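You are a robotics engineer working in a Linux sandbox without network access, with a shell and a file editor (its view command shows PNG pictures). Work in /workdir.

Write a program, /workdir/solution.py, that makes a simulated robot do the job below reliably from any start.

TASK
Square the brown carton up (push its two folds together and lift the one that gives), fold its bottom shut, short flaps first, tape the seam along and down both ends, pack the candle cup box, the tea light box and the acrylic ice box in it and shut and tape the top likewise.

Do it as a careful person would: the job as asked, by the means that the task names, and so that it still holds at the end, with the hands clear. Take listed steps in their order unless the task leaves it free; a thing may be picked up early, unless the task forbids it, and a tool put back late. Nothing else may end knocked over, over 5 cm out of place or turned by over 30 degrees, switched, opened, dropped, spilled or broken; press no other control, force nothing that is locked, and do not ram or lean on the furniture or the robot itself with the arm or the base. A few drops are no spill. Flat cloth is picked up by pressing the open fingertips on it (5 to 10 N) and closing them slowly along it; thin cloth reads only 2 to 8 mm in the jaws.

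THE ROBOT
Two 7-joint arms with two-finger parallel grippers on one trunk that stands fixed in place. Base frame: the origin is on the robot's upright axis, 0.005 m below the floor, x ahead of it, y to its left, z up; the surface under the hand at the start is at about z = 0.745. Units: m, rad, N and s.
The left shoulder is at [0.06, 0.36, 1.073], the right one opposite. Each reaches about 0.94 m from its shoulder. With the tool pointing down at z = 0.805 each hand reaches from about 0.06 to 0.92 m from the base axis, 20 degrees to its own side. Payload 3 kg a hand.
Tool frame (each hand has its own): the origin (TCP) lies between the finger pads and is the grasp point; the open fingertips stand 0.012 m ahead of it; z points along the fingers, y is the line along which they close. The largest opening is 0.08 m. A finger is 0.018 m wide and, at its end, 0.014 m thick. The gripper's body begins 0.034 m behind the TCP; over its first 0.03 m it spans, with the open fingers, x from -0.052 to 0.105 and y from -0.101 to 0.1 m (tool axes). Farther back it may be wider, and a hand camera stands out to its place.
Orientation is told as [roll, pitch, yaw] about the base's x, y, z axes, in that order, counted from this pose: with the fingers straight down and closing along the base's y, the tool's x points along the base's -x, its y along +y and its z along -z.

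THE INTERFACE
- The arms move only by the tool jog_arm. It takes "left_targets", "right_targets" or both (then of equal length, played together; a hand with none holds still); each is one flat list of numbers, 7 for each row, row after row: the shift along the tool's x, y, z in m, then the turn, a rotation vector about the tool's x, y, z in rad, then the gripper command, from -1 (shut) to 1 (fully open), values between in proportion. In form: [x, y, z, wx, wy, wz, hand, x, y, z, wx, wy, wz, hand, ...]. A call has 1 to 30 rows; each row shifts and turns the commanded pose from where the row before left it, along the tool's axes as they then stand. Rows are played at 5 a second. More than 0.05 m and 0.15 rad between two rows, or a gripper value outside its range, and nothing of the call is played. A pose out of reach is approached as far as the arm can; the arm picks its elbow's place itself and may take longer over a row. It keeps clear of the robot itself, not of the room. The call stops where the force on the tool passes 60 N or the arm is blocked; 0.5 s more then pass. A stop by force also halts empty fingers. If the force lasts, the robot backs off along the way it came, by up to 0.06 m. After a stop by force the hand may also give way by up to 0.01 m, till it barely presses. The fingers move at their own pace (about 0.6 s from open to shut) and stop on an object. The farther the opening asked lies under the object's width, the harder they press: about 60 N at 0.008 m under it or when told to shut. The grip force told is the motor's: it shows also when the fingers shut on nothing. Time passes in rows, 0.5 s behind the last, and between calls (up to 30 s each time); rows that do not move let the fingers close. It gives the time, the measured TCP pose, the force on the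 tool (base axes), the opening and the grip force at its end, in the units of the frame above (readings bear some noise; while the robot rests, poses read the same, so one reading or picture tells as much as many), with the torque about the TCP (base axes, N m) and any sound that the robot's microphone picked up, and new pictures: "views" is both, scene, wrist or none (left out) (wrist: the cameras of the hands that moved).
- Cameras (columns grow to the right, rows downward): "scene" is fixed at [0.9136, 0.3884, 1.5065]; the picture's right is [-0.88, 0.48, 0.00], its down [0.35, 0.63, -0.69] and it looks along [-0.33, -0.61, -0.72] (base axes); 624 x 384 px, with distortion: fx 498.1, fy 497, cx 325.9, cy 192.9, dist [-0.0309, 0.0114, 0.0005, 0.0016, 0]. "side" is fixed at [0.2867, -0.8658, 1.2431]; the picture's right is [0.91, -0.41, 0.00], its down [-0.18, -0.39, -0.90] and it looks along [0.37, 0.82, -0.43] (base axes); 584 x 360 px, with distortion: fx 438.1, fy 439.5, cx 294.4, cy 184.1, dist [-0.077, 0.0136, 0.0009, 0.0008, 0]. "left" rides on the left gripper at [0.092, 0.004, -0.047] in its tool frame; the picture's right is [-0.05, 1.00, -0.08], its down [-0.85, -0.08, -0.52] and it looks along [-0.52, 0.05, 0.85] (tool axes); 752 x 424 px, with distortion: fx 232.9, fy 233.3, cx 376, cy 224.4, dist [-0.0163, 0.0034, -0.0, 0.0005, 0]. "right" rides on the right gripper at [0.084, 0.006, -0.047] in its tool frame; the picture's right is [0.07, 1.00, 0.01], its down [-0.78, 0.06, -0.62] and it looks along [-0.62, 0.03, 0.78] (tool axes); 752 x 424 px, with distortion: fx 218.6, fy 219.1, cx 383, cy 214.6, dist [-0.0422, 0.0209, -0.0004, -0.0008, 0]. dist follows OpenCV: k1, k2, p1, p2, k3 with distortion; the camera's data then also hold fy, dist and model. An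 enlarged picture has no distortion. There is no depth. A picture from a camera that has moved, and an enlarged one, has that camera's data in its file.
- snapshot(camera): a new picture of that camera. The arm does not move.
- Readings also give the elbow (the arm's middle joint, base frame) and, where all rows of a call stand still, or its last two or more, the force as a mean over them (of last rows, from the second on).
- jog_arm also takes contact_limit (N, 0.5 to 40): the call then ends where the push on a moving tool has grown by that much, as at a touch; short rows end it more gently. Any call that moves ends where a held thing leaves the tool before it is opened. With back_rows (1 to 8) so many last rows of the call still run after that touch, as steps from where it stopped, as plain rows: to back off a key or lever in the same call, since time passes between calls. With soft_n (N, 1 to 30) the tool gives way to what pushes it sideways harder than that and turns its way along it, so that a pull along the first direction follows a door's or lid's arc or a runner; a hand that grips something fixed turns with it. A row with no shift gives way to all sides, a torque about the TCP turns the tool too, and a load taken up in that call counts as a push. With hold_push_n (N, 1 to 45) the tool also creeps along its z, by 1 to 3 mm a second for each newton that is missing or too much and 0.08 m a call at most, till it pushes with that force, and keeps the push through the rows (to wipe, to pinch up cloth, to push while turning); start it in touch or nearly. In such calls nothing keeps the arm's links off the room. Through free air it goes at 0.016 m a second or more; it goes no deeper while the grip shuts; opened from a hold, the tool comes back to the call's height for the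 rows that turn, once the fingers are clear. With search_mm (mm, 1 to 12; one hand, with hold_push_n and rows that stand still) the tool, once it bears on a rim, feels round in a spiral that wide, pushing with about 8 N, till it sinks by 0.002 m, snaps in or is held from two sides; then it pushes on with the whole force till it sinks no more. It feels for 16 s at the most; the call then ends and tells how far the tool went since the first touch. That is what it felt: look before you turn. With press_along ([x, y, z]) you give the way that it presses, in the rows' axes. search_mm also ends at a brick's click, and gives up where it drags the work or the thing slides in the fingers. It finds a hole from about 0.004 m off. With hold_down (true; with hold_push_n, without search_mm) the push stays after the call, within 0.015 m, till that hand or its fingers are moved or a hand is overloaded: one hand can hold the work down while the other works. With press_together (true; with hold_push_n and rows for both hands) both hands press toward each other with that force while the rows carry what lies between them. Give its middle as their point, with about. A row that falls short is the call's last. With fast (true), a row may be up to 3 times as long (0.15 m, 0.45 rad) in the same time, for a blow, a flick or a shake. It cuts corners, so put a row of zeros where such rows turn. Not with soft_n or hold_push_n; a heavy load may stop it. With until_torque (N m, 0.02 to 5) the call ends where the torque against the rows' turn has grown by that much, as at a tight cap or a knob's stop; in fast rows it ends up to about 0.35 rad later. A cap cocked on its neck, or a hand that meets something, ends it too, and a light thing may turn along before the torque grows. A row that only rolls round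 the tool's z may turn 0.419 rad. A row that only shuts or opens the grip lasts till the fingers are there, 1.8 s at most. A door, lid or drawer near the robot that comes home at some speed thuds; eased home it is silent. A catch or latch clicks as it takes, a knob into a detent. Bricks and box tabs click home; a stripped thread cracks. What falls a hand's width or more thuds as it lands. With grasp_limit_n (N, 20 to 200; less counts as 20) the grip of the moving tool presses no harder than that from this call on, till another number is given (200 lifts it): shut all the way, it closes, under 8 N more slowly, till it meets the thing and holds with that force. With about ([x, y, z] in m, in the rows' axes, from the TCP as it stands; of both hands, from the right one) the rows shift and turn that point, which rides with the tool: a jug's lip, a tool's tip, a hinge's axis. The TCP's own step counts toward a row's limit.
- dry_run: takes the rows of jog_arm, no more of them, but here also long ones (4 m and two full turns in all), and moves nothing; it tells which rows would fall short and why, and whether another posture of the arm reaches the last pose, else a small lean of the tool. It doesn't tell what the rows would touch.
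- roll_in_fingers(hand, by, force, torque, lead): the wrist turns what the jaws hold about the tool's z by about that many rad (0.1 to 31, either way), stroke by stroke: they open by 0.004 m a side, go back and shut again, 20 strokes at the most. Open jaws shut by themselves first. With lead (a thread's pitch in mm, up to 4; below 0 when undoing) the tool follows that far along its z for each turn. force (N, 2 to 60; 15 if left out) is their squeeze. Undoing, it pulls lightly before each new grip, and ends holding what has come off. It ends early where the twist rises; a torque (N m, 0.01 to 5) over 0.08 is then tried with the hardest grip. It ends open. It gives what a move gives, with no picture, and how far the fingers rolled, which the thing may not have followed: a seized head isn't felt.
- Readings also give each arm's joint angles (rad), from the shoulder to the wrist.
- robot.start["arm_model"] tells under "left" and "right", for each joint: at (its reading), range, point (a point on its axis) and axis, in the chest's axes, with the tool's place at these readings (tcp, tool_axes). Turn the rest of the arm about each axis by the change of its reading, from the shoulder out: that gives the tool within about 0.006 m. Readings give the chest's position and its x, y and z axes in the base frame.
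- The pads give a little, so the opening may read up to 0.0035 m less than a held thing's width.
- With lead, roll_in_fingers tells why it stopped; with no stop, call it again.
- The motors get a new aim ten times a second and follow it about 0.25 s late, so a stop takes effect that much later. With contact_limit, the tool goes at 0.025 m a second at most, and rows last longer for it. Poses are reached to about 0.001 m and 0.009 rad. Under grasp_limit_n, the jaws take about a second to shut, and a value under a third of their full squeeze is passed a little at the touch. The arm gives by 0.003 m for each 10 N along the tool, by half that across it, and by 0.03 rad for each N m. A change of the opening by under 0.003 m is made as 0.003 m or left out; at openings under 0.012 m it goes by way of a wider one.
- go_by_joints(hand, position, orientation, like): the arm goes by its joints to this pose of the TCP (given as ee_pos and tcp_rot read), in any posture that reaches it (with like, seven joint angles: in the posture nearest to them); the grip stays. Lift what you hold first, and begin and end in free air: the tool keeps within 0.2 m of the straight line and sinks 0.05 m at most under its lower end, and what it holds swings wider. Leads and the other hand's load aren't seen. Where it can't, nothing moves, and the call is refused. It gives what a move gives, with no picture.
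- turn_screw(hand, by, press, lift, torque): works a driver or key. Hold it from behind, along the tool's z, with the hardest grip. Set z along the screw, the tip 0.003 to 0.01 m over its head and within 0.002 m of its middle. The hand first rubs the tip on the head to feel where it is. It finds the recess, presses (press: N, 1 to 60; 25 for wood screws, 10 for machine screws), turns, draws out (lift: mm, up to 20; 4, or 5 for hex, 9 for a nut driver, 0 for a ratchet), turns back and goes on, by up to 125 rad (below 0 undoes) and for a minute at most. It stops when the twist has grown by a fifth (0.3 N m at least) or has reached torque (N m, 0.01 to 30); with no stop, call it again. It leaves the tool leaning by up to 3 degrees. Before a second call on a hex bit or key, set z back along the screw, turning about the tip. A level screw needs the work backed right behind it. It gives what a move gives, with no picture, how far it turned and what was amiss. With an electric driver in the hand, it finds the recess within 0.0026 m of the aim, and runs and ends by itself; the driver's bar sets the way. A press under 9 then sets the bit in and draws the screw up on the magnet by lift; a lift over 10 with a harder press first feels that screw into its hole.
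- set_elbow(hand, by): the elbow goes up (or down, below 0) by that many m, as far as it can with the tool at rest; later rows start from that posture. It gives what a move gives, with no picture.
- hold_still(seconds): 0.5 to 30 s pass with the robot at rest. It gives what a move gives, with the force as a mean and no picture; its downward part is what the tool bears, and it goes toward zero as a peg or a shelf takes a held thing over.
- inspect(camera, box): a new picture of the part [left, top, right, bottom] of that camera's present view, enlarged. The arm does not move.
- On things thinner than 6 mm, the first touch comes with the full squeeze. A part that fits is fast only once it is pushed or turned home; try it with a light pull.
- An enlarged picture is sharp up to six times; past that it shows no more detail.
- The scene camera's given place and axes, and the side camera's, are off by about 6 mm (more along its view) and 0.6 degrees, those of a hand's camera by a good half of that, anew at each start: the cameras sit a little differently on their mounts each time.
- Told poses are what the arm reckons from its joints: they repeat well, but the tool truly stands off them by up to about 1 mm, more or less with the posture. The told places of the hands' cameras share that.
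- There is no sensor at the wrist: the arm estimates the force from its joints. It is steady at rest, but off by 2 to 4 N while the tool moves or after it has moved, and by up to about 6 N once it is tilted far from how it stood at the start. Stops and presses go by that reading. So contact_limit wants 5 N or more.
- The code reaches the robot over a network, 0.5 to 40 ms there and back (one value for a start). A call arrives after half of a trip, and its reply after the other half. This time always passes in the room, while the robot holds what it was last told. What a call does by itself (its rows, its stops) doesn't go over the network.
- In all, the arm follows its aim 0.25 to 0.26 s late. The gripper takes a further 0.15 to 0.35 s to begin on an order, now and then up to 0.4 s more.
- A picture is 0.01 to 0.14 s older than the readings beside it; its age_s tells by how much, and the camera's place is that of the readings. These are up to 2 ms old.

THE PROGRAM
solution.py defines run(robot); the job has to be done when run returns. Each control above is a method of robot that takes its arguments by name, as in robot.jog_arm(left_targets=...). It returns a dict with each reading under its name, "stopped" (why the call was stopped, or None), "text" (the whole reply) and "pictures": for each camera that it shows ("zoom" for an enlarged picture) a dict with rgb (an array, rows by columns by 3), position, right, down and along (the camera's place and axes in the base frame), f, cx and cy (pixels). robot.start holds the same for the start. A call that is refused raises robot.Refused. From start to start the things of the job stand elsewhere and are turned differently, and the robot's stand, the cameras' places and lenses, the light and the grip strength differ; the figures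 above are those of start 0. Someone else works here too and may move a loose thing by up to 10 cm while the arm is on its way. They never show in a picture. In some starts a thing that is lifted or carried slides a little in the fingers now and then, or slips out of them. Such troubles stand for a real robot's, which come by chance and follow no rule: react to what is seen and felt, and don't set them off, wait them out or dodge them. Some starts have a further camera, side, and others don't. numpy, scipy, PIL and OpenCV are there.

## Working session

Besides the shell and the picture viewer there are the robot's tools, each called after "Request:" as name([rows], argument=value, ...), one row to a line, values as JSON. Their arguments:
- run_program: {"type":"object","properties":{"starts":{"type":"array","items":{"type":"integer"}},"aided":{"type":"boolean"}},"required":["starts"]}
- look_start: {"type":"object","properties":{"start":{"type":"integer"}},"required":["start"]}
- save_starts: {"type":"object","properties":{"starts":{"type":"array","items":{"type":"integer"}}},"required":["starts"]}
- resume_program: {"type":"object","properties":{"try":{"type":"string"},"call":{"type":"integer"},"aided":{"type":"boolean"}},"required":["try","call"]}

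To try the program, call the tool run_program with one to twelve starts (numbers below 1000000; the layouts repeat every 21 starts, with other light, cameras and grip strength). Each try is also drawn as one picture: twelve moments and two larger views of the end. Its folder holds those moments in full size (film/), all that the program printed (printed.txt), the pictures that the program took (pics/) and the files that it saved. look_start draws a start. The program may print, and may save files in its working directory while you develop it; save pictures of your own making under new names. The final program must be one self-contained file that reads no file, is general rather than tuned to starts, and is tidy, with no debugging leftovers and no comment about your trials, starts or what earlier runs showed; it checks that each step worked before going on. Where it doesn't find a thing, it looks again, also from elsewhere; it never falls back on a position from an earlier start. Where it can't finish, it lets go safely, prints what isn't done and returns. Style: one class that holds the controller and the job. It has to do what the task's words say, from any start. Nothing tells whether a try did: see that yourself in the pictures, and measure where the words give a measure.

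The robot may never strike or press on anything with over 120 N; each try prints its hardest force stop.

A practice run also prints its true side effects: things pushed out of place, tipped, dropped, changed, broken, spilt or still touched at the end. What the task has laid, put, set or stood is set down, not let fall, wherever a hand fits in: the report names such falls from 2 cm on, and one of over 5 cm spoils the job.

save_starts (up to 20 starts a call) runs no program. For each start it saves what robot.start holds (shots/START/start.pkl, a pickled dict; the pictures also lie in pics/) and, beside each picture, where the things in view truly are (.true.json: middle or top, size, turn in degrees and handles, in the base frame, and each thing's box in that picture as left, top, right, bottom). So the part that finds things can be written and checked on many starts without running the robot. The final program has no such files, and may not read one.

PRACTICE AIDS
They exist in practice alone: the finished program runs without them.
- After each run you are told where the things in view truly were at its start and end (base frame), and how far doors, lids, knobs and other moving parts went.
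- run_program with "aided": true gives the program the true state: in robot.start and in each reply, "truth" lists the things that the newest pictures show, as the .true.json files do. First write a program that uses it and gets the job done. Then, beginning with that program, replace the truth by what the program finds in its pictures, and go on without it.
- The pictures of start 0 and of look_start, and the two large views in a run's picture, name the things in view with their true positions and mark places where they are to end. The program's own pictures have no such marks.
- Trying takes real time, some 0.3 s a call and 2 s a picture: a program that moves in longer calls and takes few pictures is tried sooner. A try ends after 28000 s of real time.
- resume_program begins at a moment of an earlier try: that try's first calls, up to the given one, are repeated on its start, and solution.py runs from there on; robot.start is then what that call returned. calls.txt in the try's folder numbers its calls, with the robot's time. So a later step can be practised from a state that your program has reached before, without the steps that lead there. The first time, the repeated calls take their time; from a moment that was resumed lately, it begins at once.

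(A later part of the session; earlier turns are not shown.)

```bash
cd /workdir && sed -n 145,300p src/a_image.py
```

```text
    axes = np.column_stack([picture["right"], picture["down"], picture["along"]])
    local = (points - picture["position"] - axes @ error[:3]) @ (axes @ Rotation.from_rotvec(error[3:]).as_matrix())
    depth = np.maximum(local[..., 2], 1e-6)
    x, y = (local[..., 0] / depth).clip(-2.5, 2.5), (local[..., 1] / depth).clip(-1.6, 1.6)
    k1, k2, p1, p2 = picture.get("dist", np.zeros(5))[:4]
    square = x * x + y * y
    scale = np.maximum(1 + square * (k1 + square * k2), 0.75) + 2 * (p1 * y + p2 * x)
    return np.stack([picture["cx"] + picture["f"] * (x * scale + p2 * square),
                     picture["cy"] + picture.get("fy", picture["f"]) * (y * scale + p1 * square)], axis=-1)


def shows(view, pixels):
    return ((pixels > 3) & (pixels < np.array(view.tint.shape[1::-1]) - 4)).all(axis=-1)


def sample(image, pixels):
    return cv2.remap(image, np.float32(pixels), None, cv2.INTER_LINEAR, borderMode=cv2.BORDER_REPLICATE)


def edge_field(image):
    """Edges as complex numbers: the square of the gradient, summed over the colours."""
    gradient = cv2.Sobel(image, -1, 1, 0, scale=1 / 8) + 1j * cv2.Sobel(image, -1, 0, 1, scale=1 / 8)
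    return (gradient ** 2).sum(axis=-1)


def level_grid(middle, cells, cell=CELL):
    steps = np.arange(-cells, cells + 1) * cell
    return middle + steps[None, :, None] * X + steps[:, None, None] * Y


def level_maps(views, grid, tint=None, contrast=2.5):
    """What the views agree on in a level plane: its edges, and where it has the given tint."""
    edges, paint, count = 0, np.zeros(grid.shape[:2]), 0.5
    for view in views:
        pixels = project(view, grid)
        shown, field = shows(view, pixels), edge_field(sample(view.colour, pixels))
        edges, count = edges + shown * field / (abs(field) + contrast ** 2), count + shown
        if tint is not None:
            off = np.linalg.norm(sample(view.tint, pixels) - tint, axis=-1) / (0.15 + 0.15 * np.hypot(*tint))
            paint += shown * np.exp(-off ** 2)
    return edges / count, cv2.blur(paint / count, (3, 3))


def candidates(views, item, within, yaws):
    """Yields (score, middle, yaw): a thing's own place, then where within that distance its level edges and colour show best."""
    blocks, lines = shape(item)
    lines = lines[abs(lines[:, 1, 2] - lines[:, 0, 2]) < 0.1 * np.linalg.norm(lines[:, 1] - lines[:, 0], axis=1)]
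    which, share = sampling(lines, CELL)
    points = along_lines(lines, which, share)
    seen = in_sight(points, item.middle + UP * 0.3, blocks)
    offsets, outward = points[seen] - item.middle, np.cross(UP, (lines[:, 1] - lines[:, 0])[which[seen]])
    outward /= np.copysign(np.linalg.norm(outward, axis=1), (outward * offsets).sum(axis=1))[:, None]
    reach, rim = int(within / CELL), int(np.linalg.norm(offsets[:, :2], axis=1).max() / CELL) + 6
    scores = np.zeros((len(yaws), 2 * reach + 1, 2 * reach + 1), np.float32)
    layers = np.round((offsets[:, 2] - offsets[:, 2].max()) / 0.009)
    for part in (layers == layer for layer in np.unique(layers) if np.mean(layers == layer) > 0.05):
        grid = level_grid(item.middle + UP * offsets[part, 2].mean(), reach + rim)
        edges, paint = level_maps(views, grid, TINTS.get(item.name))
        maps = cv2.GaussianBlur(np.float32(np.dstack([edges.real, edges.imag, paint])), (0, 0), 0.8)
        for score, yaw in zip(scores, yaws):
            places, outs = (vectors[part] @ turn(UP, yaw - item.yaw).T for vectors in (offsets, outward))
            doubled = (outs[:, 0] + 1j * outs[:, 1]) ** 2
            pattern = np.zeros((2 * rim + 1, 2 * rim + 1, 3), np.float32)
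            for channel, aside, weight in ((0, 0, doubled.real), (1, 0, doubled.imag), (2, -0.01, 1), (2, 0.012, -0.8)):
                cells = np.round((places + outs * aside) / CELL).astype(int) + rim
                np.add.at(pattern, (cells[:, 1], cells[:, 0], channel), weight)
            score += cv2.matchTemplate(maps, pattern, cv2.TM_CCORR) / len(offsets)
    grid = level_grid(item.middle, reach)
    yield float(scores[abs(yaws - item.yaw).argmin(), reach, reach]), item.middle, item.yaw
    while scores.max() > 0:
        best = np.unravel_index(scores.argmax(), scores.shape)
        yield float(scores[best]), grid[best[1:]], float(yaws[best[0]])
        scores[:, np.linalg.norm(grid - grid[best[1:]], axis=-1) < rim * CELL / 2] = 0


def edge_profiles(view, pixels, normals, span):
    """For each pixel, how clearly an edge crosses its normal at every half pixel within the span."""
    field = sample(view.edges, pixels[:, None] + normals[:, None] * np.arange(-span, span + 0.1, 0.5)[:, None])
    doubled = np.column_stack([normals[:, 0] ** 2 - normals[:, 1] ** 2, 2 * normals[:, 0] * normals[:, 1]])
    strength = np.float32((field * doubled[:, None]).sum(axis=-1).clip(0))
    return strength / (cv2.dilate(strength, np.ones((1, 9))) + 1.5 ** 2)


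def normals_of(pixels, ahead):
    return unit((ahead - pixels)[:, ::-1] * [1, -1] + 1e-12)


def line_support(views, lines, blocks):
    """The share of the lines, as far as they are in sight, that lies on the pictures' edges."""
    which, share = sampling(lines, 0.006)
    points, found = along_lines(lines, which, share), [np.zeros(15)]
    for view in views:
        pixels = project(view, points)
        normals = normals_of(pixels, project(view, along_lines(lines, which, share + 0.01)))
        seen = shows(view, pixels) & in_sight(points, view.picture["position"], blocks)
        found.append(edge_profiles(view, pixels, normals, 4)[seen, 6:11].max(axis=1))
    return np.concatenate(found).mean()


def seen_fold(views, carton, index):
    """The fold at which the tip and the sides of an upper flap show. Where none shows, it is the one expected."""
    found = [(0.53, carton.folds[index])]
    for fold in range(-60, 76, 2):
        blocks = shape(changed(carton, folds=np.where(np.arange(4) == index, fold, carton.folds)))[0]
        lines = edges_of(blocks[[3 * index + 1]])
        found.append((np.sqrt(line_support(views, lines[6::3], blocks) * line_support(views, lines[1::3], blocks)), fold))
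    return max(found)[1]


def adjust(knobs, amounts):
    for (owner, name, step), amount in zip(knobs, amounts):
        setattr(owner, name, getattr(owner, name) + step * amount)


def best_amounts(profiles, slopes, span, blurs):
    """The knob amounts that bring the most points onto edges; `slopes` tells the pixels that each moves them."""
    rows, amounts = np.arange(len(profiles)), np.zeros(slopes.shape[1])

    def cost(trial, table):
        place = (2 * (slopes @ trial + span)).clip(0, 4 * span - 1e-3)
        low, high = table[rows, place.astype(int)], table[rows, place.astype(int) + 1]
        return trial @ trial - (low + (high - low) * (place % 1)).sum(), 2 * trial - 2 * (high - low) @ slopes

    for blur in blurs:
        blurred = cv2.GaussianBlur(profiles, (0, 1), 2 * blur)
        for knob in np.eye(len(amounts)):
            amounts = min(amounts + knob * np.linspace(-1, 1, 21)[:, None], key=lambda trial: cost(trial, blurred)[0])
        amounts = minimize(cost, amounts, args=(blurred,), jac=True, method="BFGS", options={"maxiter": 80}).x
    return amounts, -cost(amounts, profiles)[0] / len(profiles)


def fit(views, items, knobs, span=16):
    """Turns knobs, (owner, attribute, likely error), till the things' edges lie on the pictures'. Returns the share that do."""
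    def outlines():
        return [np.concatenate(parts) for parts in zip(*map(shape, items))]

    def trace(ahead=0.0):
        points = along_lines(outlines()[1], which, share + ahead)
        return np.concatenate([project(view, points[mask]) for view, mask in zip(views, masks)])

    support = 0.0
    for blurs in ((3, 1.5), (1.2, 0.6)):
        blocks, lines = outlines()
        which, share = sampling(lines, 0.009)
        spots = along_lines(lines, which, share)
        masks = [shows(view, project(view, spots)) & in_sight(spots, view.picture["position"], blocks) for view in views]
        owner = np.repeat(np.arange(len(views)), np.sum(masks, axis=1))
        if len(owner) < 20:
            return 0.0
        pixels = trace()
        normals = normals_of(pixels, trace(0.01))
        profiles = np.concatenate([edge_profiles(views[n], pixels[owner == n], normals[owner == n], span)
                                   for n in np.unique(owner)])
        slopes = []
        for knob in knobs:
            adjust([knob], [0.01])
```

```bash
cd /workdir && cat src/d_plan.py src/e_handle.py
```

```text
    # ------------------------------------------------------------------ planning

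    def on_table(self, points):
        """How far each point lies inside the table's edges."""
        return np.min([1 + 0 * points @ X] + [offset - points @ normal for normal, offset in self.table_edges], axis=0)

    def standing(self, place, yaw, shut, folds=0.0):
        """The squared carton as it would stand on its flaps' tips or on its shut bottom."""
        middle = np.r_[place[:2], self.table + (TO_SHUT_FACE if shut else TO_FLAP_TIPS)]
        return thing("carton", middle, yaw, lying=False, angle=90.0, folds=np.full(4, folds), lower_fold=90 * shut)

    def work_at(self, yaw, long, states):
        """The hands' outermost stages round a carton at the origin, and the room that this work takes up.
        Each state tells whether the carton stands on its shut bottom, and whether its upper end is being closed."""
        stages, items = [], []
        for shut, closing in states:
            carton = self.standing(np.zeros(2), yaw, shut, -55.0 * shut)
            stages += [{"left": on_flap(*flap, 12)} for flap in swivelling(carton, carton.middle, -90)[::3]]
            items += [changed(carton, yaw=yaw + by) for by in (0, 30, 60)]
            if shut:
                stages += [bending(held_flaps(carton, long), *stage) for stage in ((107, 0.08), (55, 0))]
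            elif long:
                stages += [clasping(carton, *stage) for stage in ((0, 0, -0.03), (0.06, 60, 0), (0.06, 120, 0), (-0.048, 180, -0.03))]
            if closing:
                guns = [rolling(carton, *place) for place in TAPE_CORNERS if long]
                stages += [pushing(carton, sides(carton, long), *stage) for stage in ((-62, 0.05), (-25, 0))]
                stages += [trapping(carton, fold, 0) for fold in (carton.folds[1], 60) if not long]
                stages += [{"right": (gun.middle, gun.frame @ DOWN)} for gun in guns]
                items += guns
        return stages, taken_up(stages, items)

    def plan_work(self):
        """Chooses where the carton is to stand, and its yaws for work on the long and on the short flaps."""
        places, options = level_grid(X * 0.56, 10, 0.016).reshape(-1, 3), {True: [], False: []}
        states = (False, True), (True, False), (True, True)
        for long, yaw in ((True, 0), (True, 5), (True, 10), (False, -100), (False, -90), (False, -80)):
            stages, points = self.work_at(yaw, long, states[::2])
            leaflet, gun = (clearance(points + places[:, None], blocks_of([item])) for item in (self.leaflet, self.gun))
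            cost = risk(reach_to_spare(stages, places), leaflet, self.on_table(places) - 0.11) + 0.1 * risk(gun.clip(0))
            options[long].append((cost + 0.004 * abs(wrap(yaw, 90)) + 0.5 * length(places - X * 0.56), yaw))
        best = sum(np.min([*map(first, choices)], axis=0) for choices in options.values()).argmin()
        yaws = {long: min(choices, key=lambda choice: choice[0][best])[1] for long, choices in options.items()}
        ahead, whole = (np.concatenate([self.work_at(yaw, long, part)[1] for long, yaw in yaws.items()]) + places[best]
                        for part in (states[:2], states[::2]))
        self.work = SimpleNamespace(place=places[best], yaws=yaws, room_ahead=ahead, whole_room=whole,
                                    tall=self.standing(places[best], yaws[True], False, 45.0),
                                    splayed=self.standing(places[best], yaws[False], True, -55.0),
                                    gun=self.within_grasp(self.gun, [self.leaflet]))
        self.log("work")

    def plan_opening(self):
        """Chooses where the flat carton is to be opened. Returns it there, and the room that squaring it up takes."""
        flat, fixed, options = self.carton, blocks_of([self.leaflet, self.gun]), []
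        shifts = level_grid(self.work.place - flat.middle * [1, 1, 0], 10, 0.02).reshape(-1, 3)
        gun_way = self.way_of_gun(self.leaflet)
        for by in range(-100, 101, 10):
            turned, ajar = (changed(flat, yaw=flat.yaw + by, angle=angle) for angle in (FLAT, 35))
            stages, ways = [opening(turned, *stage) for stage in OPENING[::3]], raising(ajar, 0.02)
            points = taken_up(stages + [dict(ways)], [turned])
            ends = flat.middle + heading(turned.yaw) * [[-0.095], [0.2]] + shifts[:, None]
            cost = risk(reach_to_spare(stages, shifts) - 0.01, most_room(ways, shifts, fixed) - 0.01,
                        clearance(points + shifts[:, None], fixed),
                        self.on_table(flat.middle + shifts) - 0.08, self.on_table(ends).min(axis=1) - 0.03)
            cost += 8 * (0.01 - self.apart(ajar, shifts, gun_way)).clip(0)
            options += [(effort, changed(turned, middle=flat.middle + shift), points + shift)
                        for effort, shift in zip(cost + 0.7 * length(shifts) + 0.001 * abs(by), shifts) if effort < 3]
        least = min(clearance(outline(flat), fixed), 0.01) - 0.003
        standing = [self.standing(self.work.place, yaw, True) for yaw in range(0, 180, 15)]
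        for _, goal, points in sorted(options, key=first):
            if clearance(taken_up([], between(flat, goal)), fixed) > least:
                return goal, np.concatenate([points, taken_up([], between(flat, goal) + standing)])
        raise RuntimeError("there is no room to open the carton")

    def others(self, *items):
        names = [item.name for item in items]
        return [other for other in (self.leaflet, self.gun, self.carton, *self.boxes) if other and other.name not in names]

    def free_grips(self, item, pitches=PITCHES):
        return [way for way in grips(item, pitches) if room(*way, blocks_of(self.others(item))) > 0.002]

    def shifts_on_table(self, item, cells, cell):
        """The shifts that leave a thing safely on the table, and its outline after each."""
        shifts = level_grid(0 * X, cells, cell).reshape(-1, 3)
        rims = outline(item) + shifts[:, None]
        safe = self.on_table(rims).min(axis=1) > (0.005 if item.name in BOXES else -0.03)
        safe &= length((item.middle + shifts)[:, :2]) < 1.05
        return shifts[safe], rims[safe]

    def within_grasp(self, item, others, pitches=PITCHES):
        """The thing at the nearest place that it can slide to among the others, and where it is good to grip."""
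        (shifts, rims), solid = self.shifts_on_table(item, 30, 0.01), blocks_of(others)
        least = min(clearance(outline(item), solid), 0.006) - 0.002
        cost = risk(most_room(grips(item, pitches), shifts, solid) - 0.003) + 0.5 * length(shifts)
        ways = [way for way in tows(item) + presses(item) if room(*way, solid) > -0.005]
        cost += 0.2 * risk(most_room(ways or presses(item), shifts, solid).clip(0))
        cost += np.any([clearance(rims - shifts[:, None] * share, solid) < least for share in np.arange(0, 1, 0.1)], axis=0)
        require(cost.min(initial=1) < 1, "the %s cannot be got at" % item.name)
        return changed(item, middle=item.middle + shifts[cost.argmin()])

    def uncovering(self, item, pitches):
        """The least shift of the squared carton that leaves room to grip a thing, or None."""
        carton, solid = self.carton, blocks_of(self.others(self.carton))
        shifts = self.shifts_on_table(changed(carton, folds=np.zeros(4)), 14, 0.015)[0]
        freed = np.max([np.minimum(room(hand, pose, blocks_of(self.others(item, carton))),
                                   clearance(arm_points(hand, *pose) - shifts[:, None], bulk(carton)) - 0.008)
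                        for hand, pose in grips(item, pitches)], axis=0)
        points = taken_up([shifting(carton)], [carton])
        passing = np.min([clearance(points + shifts[:, None] * share, solid) for share in np.linspace(0.2, 1, 5)], axis=0)
        cost = risk(freed - 0.002, passing, reach_to_spare([shifting(carton)], shifts),
                    self.on_table(carton.middle + shifts) - 0.06) + 0.5 * length(shifts) + (length(shifts) < 0.021)
        return shifts[cost.argmin()] if cost.min() < 1 else None

    def moves_ahead(self, item, shifts):
        """How often a thing would have to be moved again before it is used, for each shift of these."""
        work, fixed = self.work, [self.leaflet, self.work.gun if item.name in BOXES else None]
        upright = most_room(grips(item, PACKING.get(item.name, [0])[-1:]), shifts, blocks_of([work.splayed, *fixed]))
        hidden = [most_room(grips(item, PITCHES), shifts, blocks_of([carton, *fixed])) < 0.015 for carton in (work.tall, work.splayed)]
        return sum(hidden) + (np.minimum(self.apart(item, shifts, work.room_ahead), upright) < 0.015)

    def apart(self, item, shifts, busy):
        return clearance(busy[busy[:, 2] < self.table + 0.08] - shifts[:, None], blocks_of([item]))

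    def free_spot(self, item, busy, pitches):
        """The thing at a place that it can be lifted to and gripped at again, or None. That is clear of the busy points
        or, failing this, nearer the middle, where the other hand can take it on."""
        others, options = self.others(item), []
        solid, loose = blocks_of(others), blocks_of([other for other in others if other.name in (*BOXES, "tape gun")])
        for by in range(-90, 91, 30):
            turned = changed(item, yaw=item.yaw + by)
            if item.name in BOXES:
                turned.middle = np.r_[item.middle[:2], self.table + item.size[2] / 2]
            shifts, rims = self.shifts_on_table(turned, 40, 0.015)
            cost = risk(clearance(rims, solid) - 0.005, clearance(rims, loose) - 0.03, self.on_table(rims).min(axis=1) + 0.01)
            shifts, cost = shifts[cost < 1], cost[cost < 1]
            cost += risk(most_room([(hand, carried(pose, item, turned)) for hand, pose in self.free_grips(item)], shifts, solid) - 0.003)
            shifts, cost = shifts[cost < 1], cost[cost < 1]
            margins = self.apart(turned, shifts, busy) - 0.012, most_room(grips(turned, pitches), shifts, solid) - 0.005
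            effort = np.where(np.min(margins, axis=0) > 0, risk(*margins) + 0.5 * (length(shifts) + self.moves_ahead(turned, shifts)),
                              6 + 5 * length(item.middle + shifts - self.work.place)) + cost + 0.0003 * abs(by)
            options += [(value, changed(turned, middle=turned.middle + shift)) for value, shift in zip(effort, shifts)]
        least, spot = min(options, key=first, default=(6, item))
        if least >= 6:
            return None if near(item, spot, 0.04, 360) else spot
        waiting = [box for box in self.boxes if box is not item and clearance(busy, blocks_of([box])) < 0.012]
        return leaving_room([option for option in options if option[0] < 6], len(waiting))

    # ------------------------------------------------------------------ handling things

    def tow(self, hand, pose, item, steps):
        self.move({hand: pose}, speed=0.05, contact_limit=8)
        require(length(self.pose(hand)[0] - pose[0]) < 0.004, "the fingers met something beside the " + item.name)
        self.follow({hand: [(None, None, jaws(0.068 / -pose[1][2, 2] - 0.002) if pose[2] == OPEN else SHUT)] * 6})
        self.log("towing", self.gap(hand), self.reading[hand + "_finger_force"], self.pose(hand)[0] - pose[0])
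        self.follow({hand: [carried(pose[:2], item, step) for step in steps]}, speed=0.07, spin=0.4)
        self.settle([hand], pose[2])

    def drag(self, hand, pose, item, steps):
        self.move({hand: raised(pose, 0.006)}, speed=0.08)
        require(not self.move({hand: raised(pose, -0.012)}, speed=0.012, contact_limit=6),
                "the fingers do not meet the " + item.name)
        self.follow({hand: [carried(self.aim[hand], item, step) for step in steps[:1] * 5 + steps]}, speed=0.07, spin=0.4,
                    hold_push_n={"carton": 16, "tape gun": 11}.get(item.name, 7), press_along=(-UP @ pose[1]).tolist())
        self.aim[hand] = self.pose(hand)

    def way_to_slide(self, steps, blocks):
        """The means, the hand and its pose that bring a thing along most easily, and the steps that they reach."""
        item, options = steps[0], []
        for draw, ways, bias in ((self.tow, tows(item), 0), (self.drag, presses(item), 12)):
            for hand, pose in ways:
                poses = [carried(pose, item, step) for step in steps]
                count = max(2, len([*takewhile(lambda there: strain(hand, *there[:2]) < 0.993, poses)]))
                effort = max(toil(hand, there, blocks) for there in poses[:count]) + 50 * (strain(hand, *pose[:2]) > 0.993)
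                options.append((effort + bias + 5 * pose[1][2, 2] - 2 * count, draw, hand, pose, steps[:count]))
        return min(options, key=first)[1:]

    def slide(self, item, goal):
        """Draws a thing over the table toward a goal, in the fingers or under their pressing tips."""
        blocks = blocks_of(self.others(item))
        draw, hand, pose, steps = self.way_to_slide(between(item, goal), blocks)
        least = min(room(hand, carried(pose, item, step), blocks) for step in steps)
        require(least > (-0.04 if self.carton.lying else -0.01), "the %s cannot be got at" % item.name)
        self.make_way(hand)
        self.approach(item, {hand: back_from(pose, 0.05)})
        draw(hand, pose, item, steps)
        self.log("slid", least)
        self.withdraw([hand], 0.04)
        item.middle, item.yaw = steps[-1].middle, steps[-1].yaw
        self.find(item)

    def take(self, item, goals, pitches=PITCHES):
        """Grips a thing in the way that suits both its place and one of its goals, and lifts it. Returns that goal."""
        blocks = blocks_of(self.others(item))
        _, hand, pose, goal = min([(toil(hand, pose, blocks) + toil(hand, carried(pose, item, goal), blocks), hand, pose, goal)
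                                   for hand, pose in grips(item, pitches) for goal in goals], key=first)
        self.make_way(hand)
        self.approach(item, {hand: raised(pose, 0.05)})
        require(self.move({hand: pose}, speed=0.05, contact_limit=8), "the fingers met something beside the " + item.name)
        self.close_on(hand, item)
        position, axes = self.pose(hand)
        offset = axes.T @ (item.middle - position) * [1, 0, 1]
        self.load = SimpleNamespace(hand=hand, item=item, offset=offset, axes=pose[1].T @ axes_of(item))
        self.shift([hand], UP * 0.06, speed=0.08)
        self.check_load()
        return goal

    def close_on(self, hand, item):
        """Grips the gun with full force. A box, whichever face it lies on, is squeezed no more than it can spring back."""
        if item is self.gun:
            return self.follow({hand: [(None, None, SHUT)] * 6}, grasp_limit_n=200)
        for box in laid(item, item.middle[2] - item.size[2] / 2):
            self.follow({hand: [(None, None, jaws(box.size[1] - 0.003))] * 6}, grasp_limit_n=20)
            if self.squeezes(hand):
                return vars(item).update(vars(box))

    def squeezes(self, hand):
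        return self.reading[hand + "_finger_force"] > 3

    def load_width(self):
        return HANDLE if self.load.item is self.gun else self.load.item.size[1]

    def has_load(self):
        return abs(self.gap(self.load.hand) - self.load_width()) < 0.005 and self.squeezes(self.load.hand)

    def check_load(self):
        require(self.has_load(), "the %s is not in the fingers" % self.load.item.name)

    def look_at_load(self, hand, droops=(0,)):
        """Sees with a hand's camera how the held thing sits between the fingers, where it may have drooped by such angles."""
        load, views, found = self.load, self.look([hand]), []
        self.check_load()
        position, axes = self.pose(load.hand)
        for droop in droops:
            seen = changed(load.item, middle=position + axes @ load.offset, frame=axes @ load.axes, yaw=0.0, pitch=droop)
            knobs = [(seen, "middle", seen.frame[:, axis] * 0.004) for axis in (0, 2)] + [(seen, "pitch", 5.0)]
            found.append((fit(views, [seen], knobs, span=40), seen))
        support, seen = max(found, key=first)
        self.log("load", seen, support)
        if support > 0.35:
            load.offset, load.axes = axes.T @ (seen.middle - position), axes.T @ axes_of(seen)

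    def holding(self, goal):
        """The pose of the hand that brings the held thing to a goal."""
        axes = axes_of(goal) @ self.load.axes.T
        return goal.middle - axes @ self.load.offset, axes

    def set_down(self, goal, over=0.02):
        """Lowers the held thing to a goal, feeling its way from so high over it, and lets it go."""
        hand, item = self.load.hand, self.load.item
        self.travel({hand: raised(self.holding(goal), over + 0.04)})
        self.look_at_load(hand)
        pose = self.holding(goal)
        self.move({hand: raised(pose, over + 0.03)}, {hand: raised(pose, over)}, speed=0.08)
        self.follow({hand: [raised(pose, height) for height in np.linspace(0.006, -0.002, 5)]}, speed=0.05, contact_limit=7)
        self.log("lowered", self.pose(hand)[0] - pose[0])
        self.check_load()
        require(self.pose(hand)[0][2] - pose[0][2] < 0.008, "the %s does not go down" % item.name)
        self.settle([hand], jaws(self.load_width() + 0.009), grasp_limit_n=200)
        item.middle, item.yaw, self.load = goal.middle, goal.yaw, None
        self.withdraw([hand], 0.035, speed=0.05)
        self.shift([hand], UP * over)

    def clear_away(self, item, busy, pitches=PITCHES):
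        """Brings a thing out of the busy points' way and to where it can be gripped."""
        self.find(item)
        for _ in range(6):
            if self.free_grips(item, pitches) and clearance(busy, blocks_of([item])) > 0.008:
                return
            needed = pitches if self.free_grips(item) else PITCHES
            if self.free_grips(item) and (spot := self.free_spot(item, busy, pitches)):
                self.set_down(self.take(item, [spot]))
            elif self.squared and (shift := self.uncovering(item, needed)) is not None:
                self.bring_carton(self.carton.middle + shift)
                self.find(item)
            else:
                self.slide(item, self.within_grasp(item, self.others(item), needed))
        raise RuntimeError("the %s stays in the way" % item.name)

    def make_room(self, busy):
        """Clears the boxes from the busy points, first those that are free to grip."""
        boxes = [box for box in self.boxes if clearance(busy, blocks_of([box])) < 0.012]
        while boxes:
            boxes.sort(key=lambda box: not self.free_grips(box))
            self.clear_away(boxes.pop(0), busy)

    def way_of_gun(self, *fixed):
        """The room that it takes to draw the tape gun within reach past these things."""
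        gun = self.gun
        if most_room(grips(gun, PITCHES), 0, blocks_of([self.leaflet])) > 0.002:
            return taken_up([dict(grips(gun, PITCHES))], [])
        steps = between(gun, self.within_grasp(gun, fixed))
        _, hand, pose, _ = self.way_to_slide(steps, blocks_of(fixed))
        return taken_up([{hand: carried(pose, gun, step)} for step in steps], steps)

    def make_room_to_open(self):
        self.plan_work()
        self.work.flat, busy = self.plan_opening()
        self.make_room(np.r_[busy, self.way_of_gun(self.leaflet, changed(self.work.flat, angle=35.0))])
        if clearance(self.work.place[None] + UP * self.gun.middle[2], blocks_of([self.gun])) < 0.15:
            self.clear_away(self.gun, busy)

    def fetch_gun(self):
        """Draws the tape gun within reach while the carton still lies low under the forearm."""
        if not self.free_grips(self.gun):
            self.clear_away(self.gun, taken_up([dict(raising(self.carton, 0.04))], []))
            self.find(self.carton)
        self.work.gun = self.gun

    def make_room_to_tape(self):
        self.make_room(np.r_[self.work.room_ahead, taken_up([dict(grips(self.gun, PITCHES))], [])])

    def put_gun_back(self):
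        gun, home = self.gun, self.gun_home
        self.find(gun)
        for distance in (0.02, 0.03, 0.034, 0.037):
            if near(gun, home, distance, 500 * distance):
                return
            if self.free_grips(gun) and self.free_grips(home):
                self.set_down(self.take(gun, [home]))
                self.find(gun)
            else:
                self.slide(gun, home)
        raise RuntimeError("the tape gun is not in its place")
```

```bash
cd /workdir && cat src/f_open.py src/g_flaps.py src/h_tape.py src/j_job.py
```

```text
    # ------------------------------------------------------------------ squaring the carton up

    def lay_out(self):
        """Draws the flat carton toward its place till both hands have room to open it."""
        carton, blocks = self.carton, blocks_of(self.others(self.carton))
        self.find(carton)
        for wanted in (0.03, 0.02, 0.012, 0.008, 0.004, 0):
            spare = [room(*way, blocks) for stage in OPENING for way in opening(carton, *stage).items()]
            spare.append(most_room(raising(changed(carton, angle=35), 0.02), 0, blocks))
            if min(spare) > wanted or near(carton, self.work.flat, 0.012, 5):
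                return
            self.slide(carton, self.work.flat)
        raise RuntimeError("the carton does not slide")

    def open_up(self):
        """Pushes the carton's two folds together and lifts the one that gives."""
        self.lay_out()
        stages = [opening(self.carton, *stage) for stage in OPENING]
        self.approach(self.carton, {hand: raised(pose, 0.06) for hand, pose in stages[0].items()})
        self.move({hand: raised(pose, 0.012) for hand, pose in stages[0].items()}, speed=0.08)
        self.settle()
        self.aim = {hand: self.pose(hand) for hand in HANDS}
        self.move(*stages[:2], speed=0.03)
        self.move(*stages[2:3], speed=0.015)
        self.log("pressed")
        self.move(*stages[3:4], speed=0.015)
        self.log("6")
        self.move(*stages[4:], speed=0.04, spin=0.25)
        self.log("opened")
        self.wait(SETTING)
        self.move(*stages[:5:-1], *(opening(self.carton, angle, -0.004, 12, 25) for angle in (35, 25)), speed=0.04, spin=0.25)
        self.move({hand: (position + axes[:, 0] * 0.02 + UP * 0.04,) for hand, (position, axes) in self.aim.items()}, speed=0.1)
        self.carton.angle = 35.0
        self.find(self.carton)
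        require(self.carton.angle > 15, "the carton stays flat")

    def stand_up(self):
        """Lifts the half open carton by a bottom flap, and stands it on its top flaps."""
        carton = self.carton
        if carton.angle < 15 or most_room(raising(carton, 0.02), 0, []) < -0.015:
            self.open_up()
        (hand, pose), (_, before) = min(zip(raising(carton), raising(carton, 0.04)),
                                        key=lambda ways: max(strain(hand, *pose[:2]) for hand, pose in ways))
        self.make_way(hand)
        self.approach(carton, {hand: raised(back_from(pose, 0.08), 0.05)})
        self.follow({hand: [raised(before, -0.02), raised(pose, -0.02), raised(pose, 0.005)]}, speed=0.1)
        self.shut_on_flaps([hand], lift=0.18)
        goal = self.standing(self.work.place, carton.yaw + wrap(self.work.yaws[False] - carton.yaw, 180), False)
        goal.angle, out = carton.angle, heading(goal.yaw + 90)
        position, camera = hinge_of(goal, out) + UP * 0.054, turn(UP, goal.yaw - carton.yaw) @ pose[1][:, 0]
        self.move({hand: (position + UP * 0.06, frame(-slant(out, 10), camera))}, speed=0.12)
        self.log("hanging")
        self.move({hand: (position, frame(-slant(out, 5), camera))}, speed=0.04)
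        vars(carton).update(vars(goal))
        self.let_go([hand])
        self.find_carton()

    def shear(self):
        """Works the carton past square by its short flaps, so that it springs back to square."""
        carton = self.carton
        goal = self.standing(self.work.place, carton.yaw + wrap(self.work.yaws[False] - carton.yaw, 180), False)
        beyond = 135 if carton.angle < 90 else 70
        self.pinch(held_flaps(carton, False), 5 - np.mean(carton.folds[::2]), 10)
        self.move(bending(held_flaps(carton, False), 25, 0.03), speed=0.1)
        for start, end, seconds in ((carton.angle, beyond, SETTING), (beyond, 90, 0.5)):
            states = [changed(goal, angle=angle) for angle in np.linspace(start, end, 12)]
            self.move(*(bending(held_flaps(state, False), 25, 0.03) for state in states), speed=0.1, spin=0.45)
            self.wait(seconds)
        self.move(bending(held_flaps(goal, False), 12, 0.001), speed=0.05)
        vars(carton).update(vars(goal))
        self.let_go(HANDS)
        self.find_carton()
        require(abs(carton.angle - 90) < 3, "the carton does not stay square")
        self.squared = True

    # ------------------------------------------------------------------ flaps

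    def shut_on_flaps(self, hands, lift=0.0):
        self.settle(hands, SHUT)
        self.shift(hands, UP * lift)
        require(all(0.0012 < self.gap(hand) < 0.006 for hand in hands), "a flap is not in the fingers")

    def pinch(self, flaps, splay, tilt):
        """Takes hold of flaps that are splayed so far, and brings them to the hands' tilt."""
        poses = {hand: (*on_flap(*flap, splay, tilt), jaws(0.026 + 0.001 * abs(tilt - splay))) for hand, flap in flaps.items()}
        self.approach(self.carton, {hand: back_from(pose, 0.07) for hand, pose in poses.items()})
        self.move(poses, speed=0.08)
        self.move({hand: (*on_flap(*flap, tilt), jaws(0.02)) for hand, flap in flaps.items()}, speed=0.05)
        self.shut_on_flaps(flaps)

    def let_go(self, hands, opening=0.04):
        self.settle(hands, jaws(opening))
        self.withdraw(hands, 0.06)

    def splay(self, long):
        """Bends two opposite flaps outward till they stay there."""
        flaps = held_flaps(self.carton, long)
        self.pinch(flaps, 0, 35 if long else 22)
        stages = (45, 0), (60, 0.01), (75, 0.03), (90, 0.05), (107, 0.08), (90, 0.06), (70, 0.03), (55, 0.01), (55, 0.001)
        self.move(*(bending(flaps, *stage) for stage in stages), speed=0.1, spin=0.5)
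        self.carton.folds[int(long)::2] = -52
        self.let_go(HANDS)
        self.find_carton()
        require(max(self.carton.folds[int(long)::2]) < -25, "the flaps do not stay out")

    def swivel(self, long):
        """Turns the carton till its long or its short walls face the hands."""
        by = wrap(self.work.yaws[long] - self.carton.yaw + 60, 180) - 60
        self.draw_by_flap(changed(self.carton, middle=self.work.place + UP * self.carton.middle[2], yaw=self.carton.yaw + by))

    def draw_by_flap(self, goal):
        """Slides and turns the carton to a goal by its near flap."""
        carton = self.carton
        flaps, splay = swivelling(carton, goal.middle, goal.yaw - carton.yaw), -carton.folds[flap_index(carton, near_flap(carton))]
        tilt = np.clip(splay, 0, 20)
        self.make_way("left")
        self.pinch({"left": flaps[0]}, splay, tilt)
        self.move(*(bending({"left": flap}, tilt, 0.001) for flap in flaps), speed=0.08, spin=0.5)
        vars(carton).update(vars(goal))
        self.let_go(["left"])
        self.find_carton()
        require(near(carton, goal, 0.02, 6), "the carton does not follow")

    def push_in(self, outs, deepest):
        """Pushes flaps in, and holds them till their creases have set."""
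        self.move(pushing(self.carton, outs, -62), speed=0.1)
        self.move(*(pushing(self.carton, outs, fold) for fold in np.linspace(-55, deepest, 20)), speed=0.045)
        self.log("pushed")
        self.wait(SETTING)
        self.move(*(pushing(self.carton, outs, fold) for fold in (90, 75, 60, 45)), speed=0.04)
        self.withdraw(outs, 0.06)

    def fold_short_flaps(self, deepest):
        """Folds both at once, so that each hand holds the carton against the other."""
        carton, outs = self.carton, sides(self.carton, False)
        self.approach(carton, pushing(carton, outs, -62, 0.05))
        self.push_in(outs, deepest)
        carton.folds[::2] = deepest / 2
        self.find_carton()
        require(min(carton.folds[::2]) > 35, "a short flap stands up again")

    def fold_last_flap(self):
        """One hand holds the carton down by its folded long flap while the other one pushes the second in."""
        carton, outs = self.carton, sides(self.carton, True)
        pusher, holder = sorted(HANDS, key=lambda hand: carton.folds[flap_index(carton, outs[hand])])
        down, flap = pressing(carton, outs[holder], outs[holder]), {pusher: outs[pusher]}
        self.approach(carton, {holder: raised(down[0], 0.03), **pushing(carton, flap, -62, 0.05)})
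        self.follow({holder: down}, speed=0.05)
        self.push_in(flap, 100)
        self.follow({holder: down[::-1]}, speed=0.04)
        carton.folds[1::2] = 50
        self.find_carton()
        require(min(carton.folds[1::2]) > 30, "a long flap stands up again")

    def trap_short_flaps(self):
        """The right hand holds the short flaps shut while the left one rolls the far long flap over them. Then the
        right one presses that flap home, so that it keeps them down."""
        carton, out = self.carton, far_side(self.carton)
        index = flap_index(carton, out)
        rest = min(carton.folds[index], 45)
        before = trapping(carton, rest, 0.07)
        self.approach(carton, {**before, "left": (*back_from(before["left"], 0.07), jaws(0.036))})
        self.move(before, speed=0.08)
        self.shut_on_flaps(["left"])
        self.move(*(trapping(carton, fold, -0.003) for fold in np.linspace(rest, 40, 10)), trapping(carton, 45, 0.02),
                  trapping(carton, 58, 0.06), speed=0.06, spin=0.5)
        down = pressing(carton, out, -out)
        self.follow({"right": [raised(down[1], 0.025), down[1]]}, speed=0.06)
        self.let_go(["left"], 0.014)
        self.log("handed over")
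        self.follow({"right": down[2:]}, speed=0.04)
        self.wait(SETTING)
        self.follow({"right": down[::-1]}, speed=0.04)
        carton.folds[::2], carton.folds[index] = 85, 50
        self.find_carton()
        require(carton.folds[index] > 30, "the long flap does not stay over the short ones")

    def clasp(self, turned, height, lift):
        """Takes the carton between the fingertips of both hands, and lifts it."""
        carton, outs = self.carton, sides(self.carton, True)
        self.approach(carton, {hand: (carton.middle + slant(out, 35) * 0.22, lean(out, 25), OPEN) for hand, out in outs.items()})
        self.move(*(clasping(carton, height + over, turned, -away) for over, away in ((0.17, 0.06), (0.06, 0.04), (0, 0.03))))
        self.settle()
        self.aim = {hand: self.pose(hand) for hand in HANDS}
        free = self.force("left") - self.force("right")
        self.move(clasping(carton, height, turned, SQUEEZE), speed=0.04)
        self.move(clasping(carton, height + lift, turned, SQUEEZE), speed=0.07)
        self.log("clasped", (self.force("left") - self.force("right") - free) @ outs["left"])
        require((self.force("left") - self.force("right") - free) @ outs["left"] > 5, "the carton is not clasped")

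    def bring_carton(self, place):
        """Brings the squared carton to a place, turned as the work wants it."""
        carton, long = self.carton, abs(wrap(self.carton.yaw, 180)) < 45
        goal = changed(carton, middle=np.r_[place[:2], carton.middle[2]], yaw=carton.yaw + wrap(self.work.yaws[long] - carton.yaw, 180))
        if near(carton, goal, 0.02, 6):
            return
        if min(carton.folds) < 20:
            return self.draw_by_flap(goal)
        turned = 2 * carton.lower_fold
        self.clasp(turned, 0.02, 0.015)
        self.move(*(clasping(step, 0.035, turned, SQUEEZE) for step in between(carton, goal)),
                  *(clasping(goal, 0.021, turned, squeeze) for squeeze in (SQUEEZE, -0.03)), speed=0.05, spin=0.3)
        self.move(clasping(goal, 0.19, turned, -0.06))
        vars(carton).update(vars(goal))
        self.find_carton()

    def restore_carton(self):
        self.bring_carton(self.work.place)

    def turn_over(self):
        """Turns the carton between both hands onto its shut bottom."""
        carton = changed(self.carton)
        self.clasp(0, 0, 0.06)
        self.move(*(clasping(carton, 0.06, turned, SQUEEZE) for turned in range(6, 181, 6)),
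                  clasping(carton, -0.035, 180, SQUEEZE), speed=0.07)
        self.move(clasping(carton, -0.05, 180, SQUEEZE), speed=0.025, contact_limit=8)
        self.log("turned")
        vars(self.carton).update(vars(self.standing(carton.middle, carton.yaw, True)))
        self.move(clasping(carton, -0.047, 180, -0.03), speed=0.06)
        self.move(clasping(carton, 0.17, 180, -0.06))
        self.work.room_ahead = np.zeros((0, 3))
        self.find_carton()

    def pack(self, name):
        """Sets a box crosswise into the carton."""
        box, (offset, height, roll, *pitches) = next(box for box in self.boxes if box.name == name), PACKING[name]
        self.clear_away(box, self.work.room_ahead, pitches)
        along = heading(wrap(self.carton.yaw - 90, 180) + 90)
        middle = np.r_[(self.carton.middle + along * offset)[:2], self.table + height]
        goals = [changed(box, middle=middle, yaw=bearing(along) + by, frame=turn(np.cross(along, UP), roll)) for by in (90, -90)]
        goal, over = self.take(box, goals, pitches), 0.095 if roll else 0.06
        self.approach(self.carton, {self.load.hand: raised(self.holding(goal), over + 0.04)})
        self.set_down(goal, over)
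        self.boxes = [other for other in self.boxes if other is not box]

    # ------------------------------------------------------------------ tape

    def hold_down(self, along, axes, opening, depth):
        """Presses the left fingertips on the long flaps, so that they lie shut."""
        pose = touching(self.carton.middle + seam(self.carton) * along + UP * TO_SHUT_FACE, UP, axes), axes, jaws(opening)
        if self.holding_down:
            self.travel({"left": raised(pose, 0.07)})
        else:
            self.approach(self.carton, {"left": raised(pose, 0.07)})
        self.move({"left": raised(pose, 0.005)}, speed=0.05)
        self.move({"left": raised(pose, -depth)}, speed=0.02)
        self.holding_down = True
        self.log("holding")

    def roll(self, *places, speed=0.04):
        """Brings the gun's roller through places: along the seam, over the carton's middle, and the gun's slope."""
        way = []
        for place in places:
            count = int(abs(place[2] - self.roller[2]) / 5) + 1
            way += [self.holding(rolling(self.carton, *step)) for step in np.linspace(self.roller, place, count + 1)[1:]]
            self.roller = np.array(place)
        self.follow({"right": way + way[-1:] * 2}, speed=speed, spin=0.45)
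        self.log("roll")

    def roller_place(self):
        position, axes = self.pose("right")
        offset = position + axes @ (self.load.offset + self.load.axes @ ROLLER) - self.carton.middle
        return np.array([offset @ seam(self.carton), offset[2]])

    def give(self, normal, slope):
        """How far the roller yields to 1 N from a surface whose normal is given in the section."""
        lever = np.cross(rolling(self.carton, 0, 0, slope).frame @ ROLLER, seam(self.carton) * normal[0] + UP * normal[1])
        return 0.00015 + 0.03 * lever @ lever

    def feel(self, place, normal):
        """Presses the roller on a surface expected at `place`. Returns by how much that stands out farther."""
        direction = seam(self.carton) * normal[0] + UP * normal[1]
        step = np.r_[normal, 0] * self.give(normal, place[2]) * ROLLING_FORCE
        free = self.force("right") @ direction
        for attempt in range(1, 7):
            self.roll(place - step * attempt, speed=0.02)
            if self.force("right") @ direction - free > 0.6 * ROLLING_FORCE:
                return (self.roller_place() - place[:2]) @ normal
        raise RuntimeError("the roller does not meet the carton")

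    def straighten_gun(self):
        """The left hand looks at the hanging gun, and pushes it straight where it has drooped in the right one's fingers."""
        load, ahead, (position, axes) = self.load, seam(self.carton), self.aim["right"]
        for _ in range(3):
            self.travel({"left": (self.carton.middle - ahead * 0.04 + UP * 0.34, lean(-ahead, 45), OPEN)})
            self.look_at_load("left", (0, 7, 14, 21))
            if load.axes[2, 0] < sin(2.5):
                return
            load.axes, tool = DOWN, lean(axes[:, 2], 70)
            pose = touching(position + axes @ (load.offset + DOWN @ SIDE_PLATE - UP * 0.005), axes[:, 2], tool), tool, jaws(0.014)
            before, away = ((pose[0] + axes[:, 2] * distance, *pose[1:]) for distance in (0.08, 0.16))
            self.follow({"left": [raised(away, 0.1), before]})
            self.follow({"left": [pose] * 3}, speed=0.04)
            self.log("straightened")
            self.follow({"left": [before, raised(away, 0.1)]})
        raise RuntimeError("the tape gun does not sit straight")

    def tape_far_end(self):
        self.roll((0.118, 0.007, 10))
        far = 0.1085 + self.feel((0.1085, 0.007, 10), (1, 0))
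        pressed = far - ROLLING_FORCE * self.give((1, 0), 10)
        self.roll((pressed, 0.048, 10))
        self.roll((pressed, 0.066, 10), (far - 0.018, 0.069, 10))
        return far

    def tape_seam(self, far):
        """Rolls along the seam, while the left hand changes from its near end to its far one."""
        left = sides(self.carton, True)["left"]
        top = 0.0638 + self.feel((far - 0.02, 0.0638, 10), (0, 1))
        places = [(along, top - 1.2 * ROLLING_FORCE * self.give((0, 1), slope), slope)
                  for along, slope in ((0.06, 10), (-0.005, 10), (-0.025, -5), (-0.045, -18), (-0.065, -32), (-0.085, -45))]
        self.roll(*places[:2])
        self.shift(["left"], UP * 0.06, speed=0.1)
        self.move({"left": (self.aim["left"][0] + left * 0.2 + UP * 0.03, lean(left, 15), jaws(0.028))})
        self.roll(*places[2:])
        self.hold_down(0.06, lean(left, 15), 0.028, 0.005)

    def tape_near_end(self):
        """Rolls down the near wall and tips the gun till its blade cuts the tape."""
        self.roll((-0.097, 0.061, -52), (-0.117, 0.064, -62), (-0.117, 0.041, -65), speed=0.025)
        pressed = -0.1085 - self.feel((-0.1085, 0.041, -65), (-1, 0)) + ROLLING_FORCE * self.give((-1, 0), -65)
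        self.roll((pressed, 0.005, -65))
        for slope in range(-54, -11, 6):
            self.roll((pressed, 0.005, slope))
            if "snap" in self.reading["text"]:
                break
        self.roll((-0.13, 0.01, slope))

    def tape(self):
        """Lays one strip up the far end, along the seam and down the near end."""
        carton = self.carton
        self.clear_away(self.gun, self.work.whole_room)
        self.restore_carton()
        self.take(self.gun, [self.gun])
        self.home("right")
        self.roller = 0.14, 0.12, 10
        aside = np.array([0.6, -0.3, self.table + 0.36]), self.holding(rolling(carton, 0, 0, -70))[1]
        self.follow({"right": [aside, self.holding(rolling(carton, *self.roller))]})
        self.straighten_gun()
        self.hold_down(-0.07, lean(-seam(carton), 20), 0.074, 0.007)
        self.roll(self.roller, (0.14, 0.007, 10), speed=0.15)
        self.settle(["right"])
        self.aim["right"] = self.pose("right")
        self.tape_seam(self.tape_far_end())
        self.tape_near_end()
        self.holding_down = False
        self.shift(["left"], UP * 0.08, speed=0.1)
        self.home("left")
        self.roll((-0.13, 0.15, -10), speed=0.15)
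        self.move({"right": aside})
        self.home("right")
        carton.folds[:] = 90
        self.set_down(changed(self.gun))
        self.find_carton()
        require(min(carton.folds[1::2]) > 62, "the tape does not hold the flaps")

    # ------------------------------------------------------------------ the job

    def recover(self):
        """Lets go, sets down what is held and brings the hands clear."""
        self.aim, self.holding_down = {hand: self.pose(hand) for hand in HANDS}, False
        load = self.load
        if load and not self.has_load():
            load.item.middle, self.load = np.r_[self.aim[load.hand][0][:2], load.item.middle[2]], None
        free = [hand for hand in HANDS if not self.load or hand != load.hand]
        self.settle(free, OPEN)
        with suppress(RuntimeError):
            self.withdraw(free, 0.03)
        self.home(*free)
        if self.load:
            self.home(load.hand)
            self.set_down(changed(load.item))
            self.home(load.hand)

    def insist(self, step, *arguments):
        """Takes a step; where that fails, lets go, looks again and takes it anew."""
        for tries_left in (2, 1, 0):
            try:
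                if self.work and tries_left < 2:
                    self.find(self.carton) if self.carton.lying else self.find_carton()
                    if self.squared and step != self.pack:
                        self.restore_carton()
                return step(*arguments)
            except (RuntimeError, self.robot.Refused) as trouble:
                print("Trouble:", trouble)
                self.log("trouble")
                self.recover()
                if not tries_left:
                    raise

    def parts(self):
        long_flaps = [(self.trap_short_flaps,), (self.swivel, True), (self.fold_last_flap,)]
        return [
            ("finding the things and making room", [(self.survey,), (self.make_room_to_open,)]),
            ("squaring the carton up", [(self.open_up,), (self.fetch_gun,), (self.stand_up,), (self.shear,)]),
            ("folding the bottom shut", [(self.fold_short_flaps, 130), *long_flaps]),
            ("taping the bottom", [(self.make_room_to_tape,), (self.tape,)]),
            ("turning the carton over", [(self.turn_over,), (self.splay, True), (self.swivel, False), (self.splay, False)]),
            *(("packing the " + name, [(self.pack, name), (self.find_carton,)]) for name in PACKING),
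            ("folding the top shut", [(self.restore_carton,), (self.fold_short_flaps, 105), *long_flaps]),
            ("taping the top", [(self.tape,)]),
            ("putting the tape gun back", [(self.put_gun_back,), (self.home, *HANDS)]),
        ]

    def run(self):
        parts = self.parts()
        try:
            while parts:
                for step in parts[0][1]:
                    self.insist(*step)
                parts.pop(0)
            print("The carton is packed, shut and taped.")
        except (RuntimeError, self.robot.Refused) as trouble:
            print("Stopped (%s). Not done: %s, and all that follows it." % (trouble, parts[0][0]))
```

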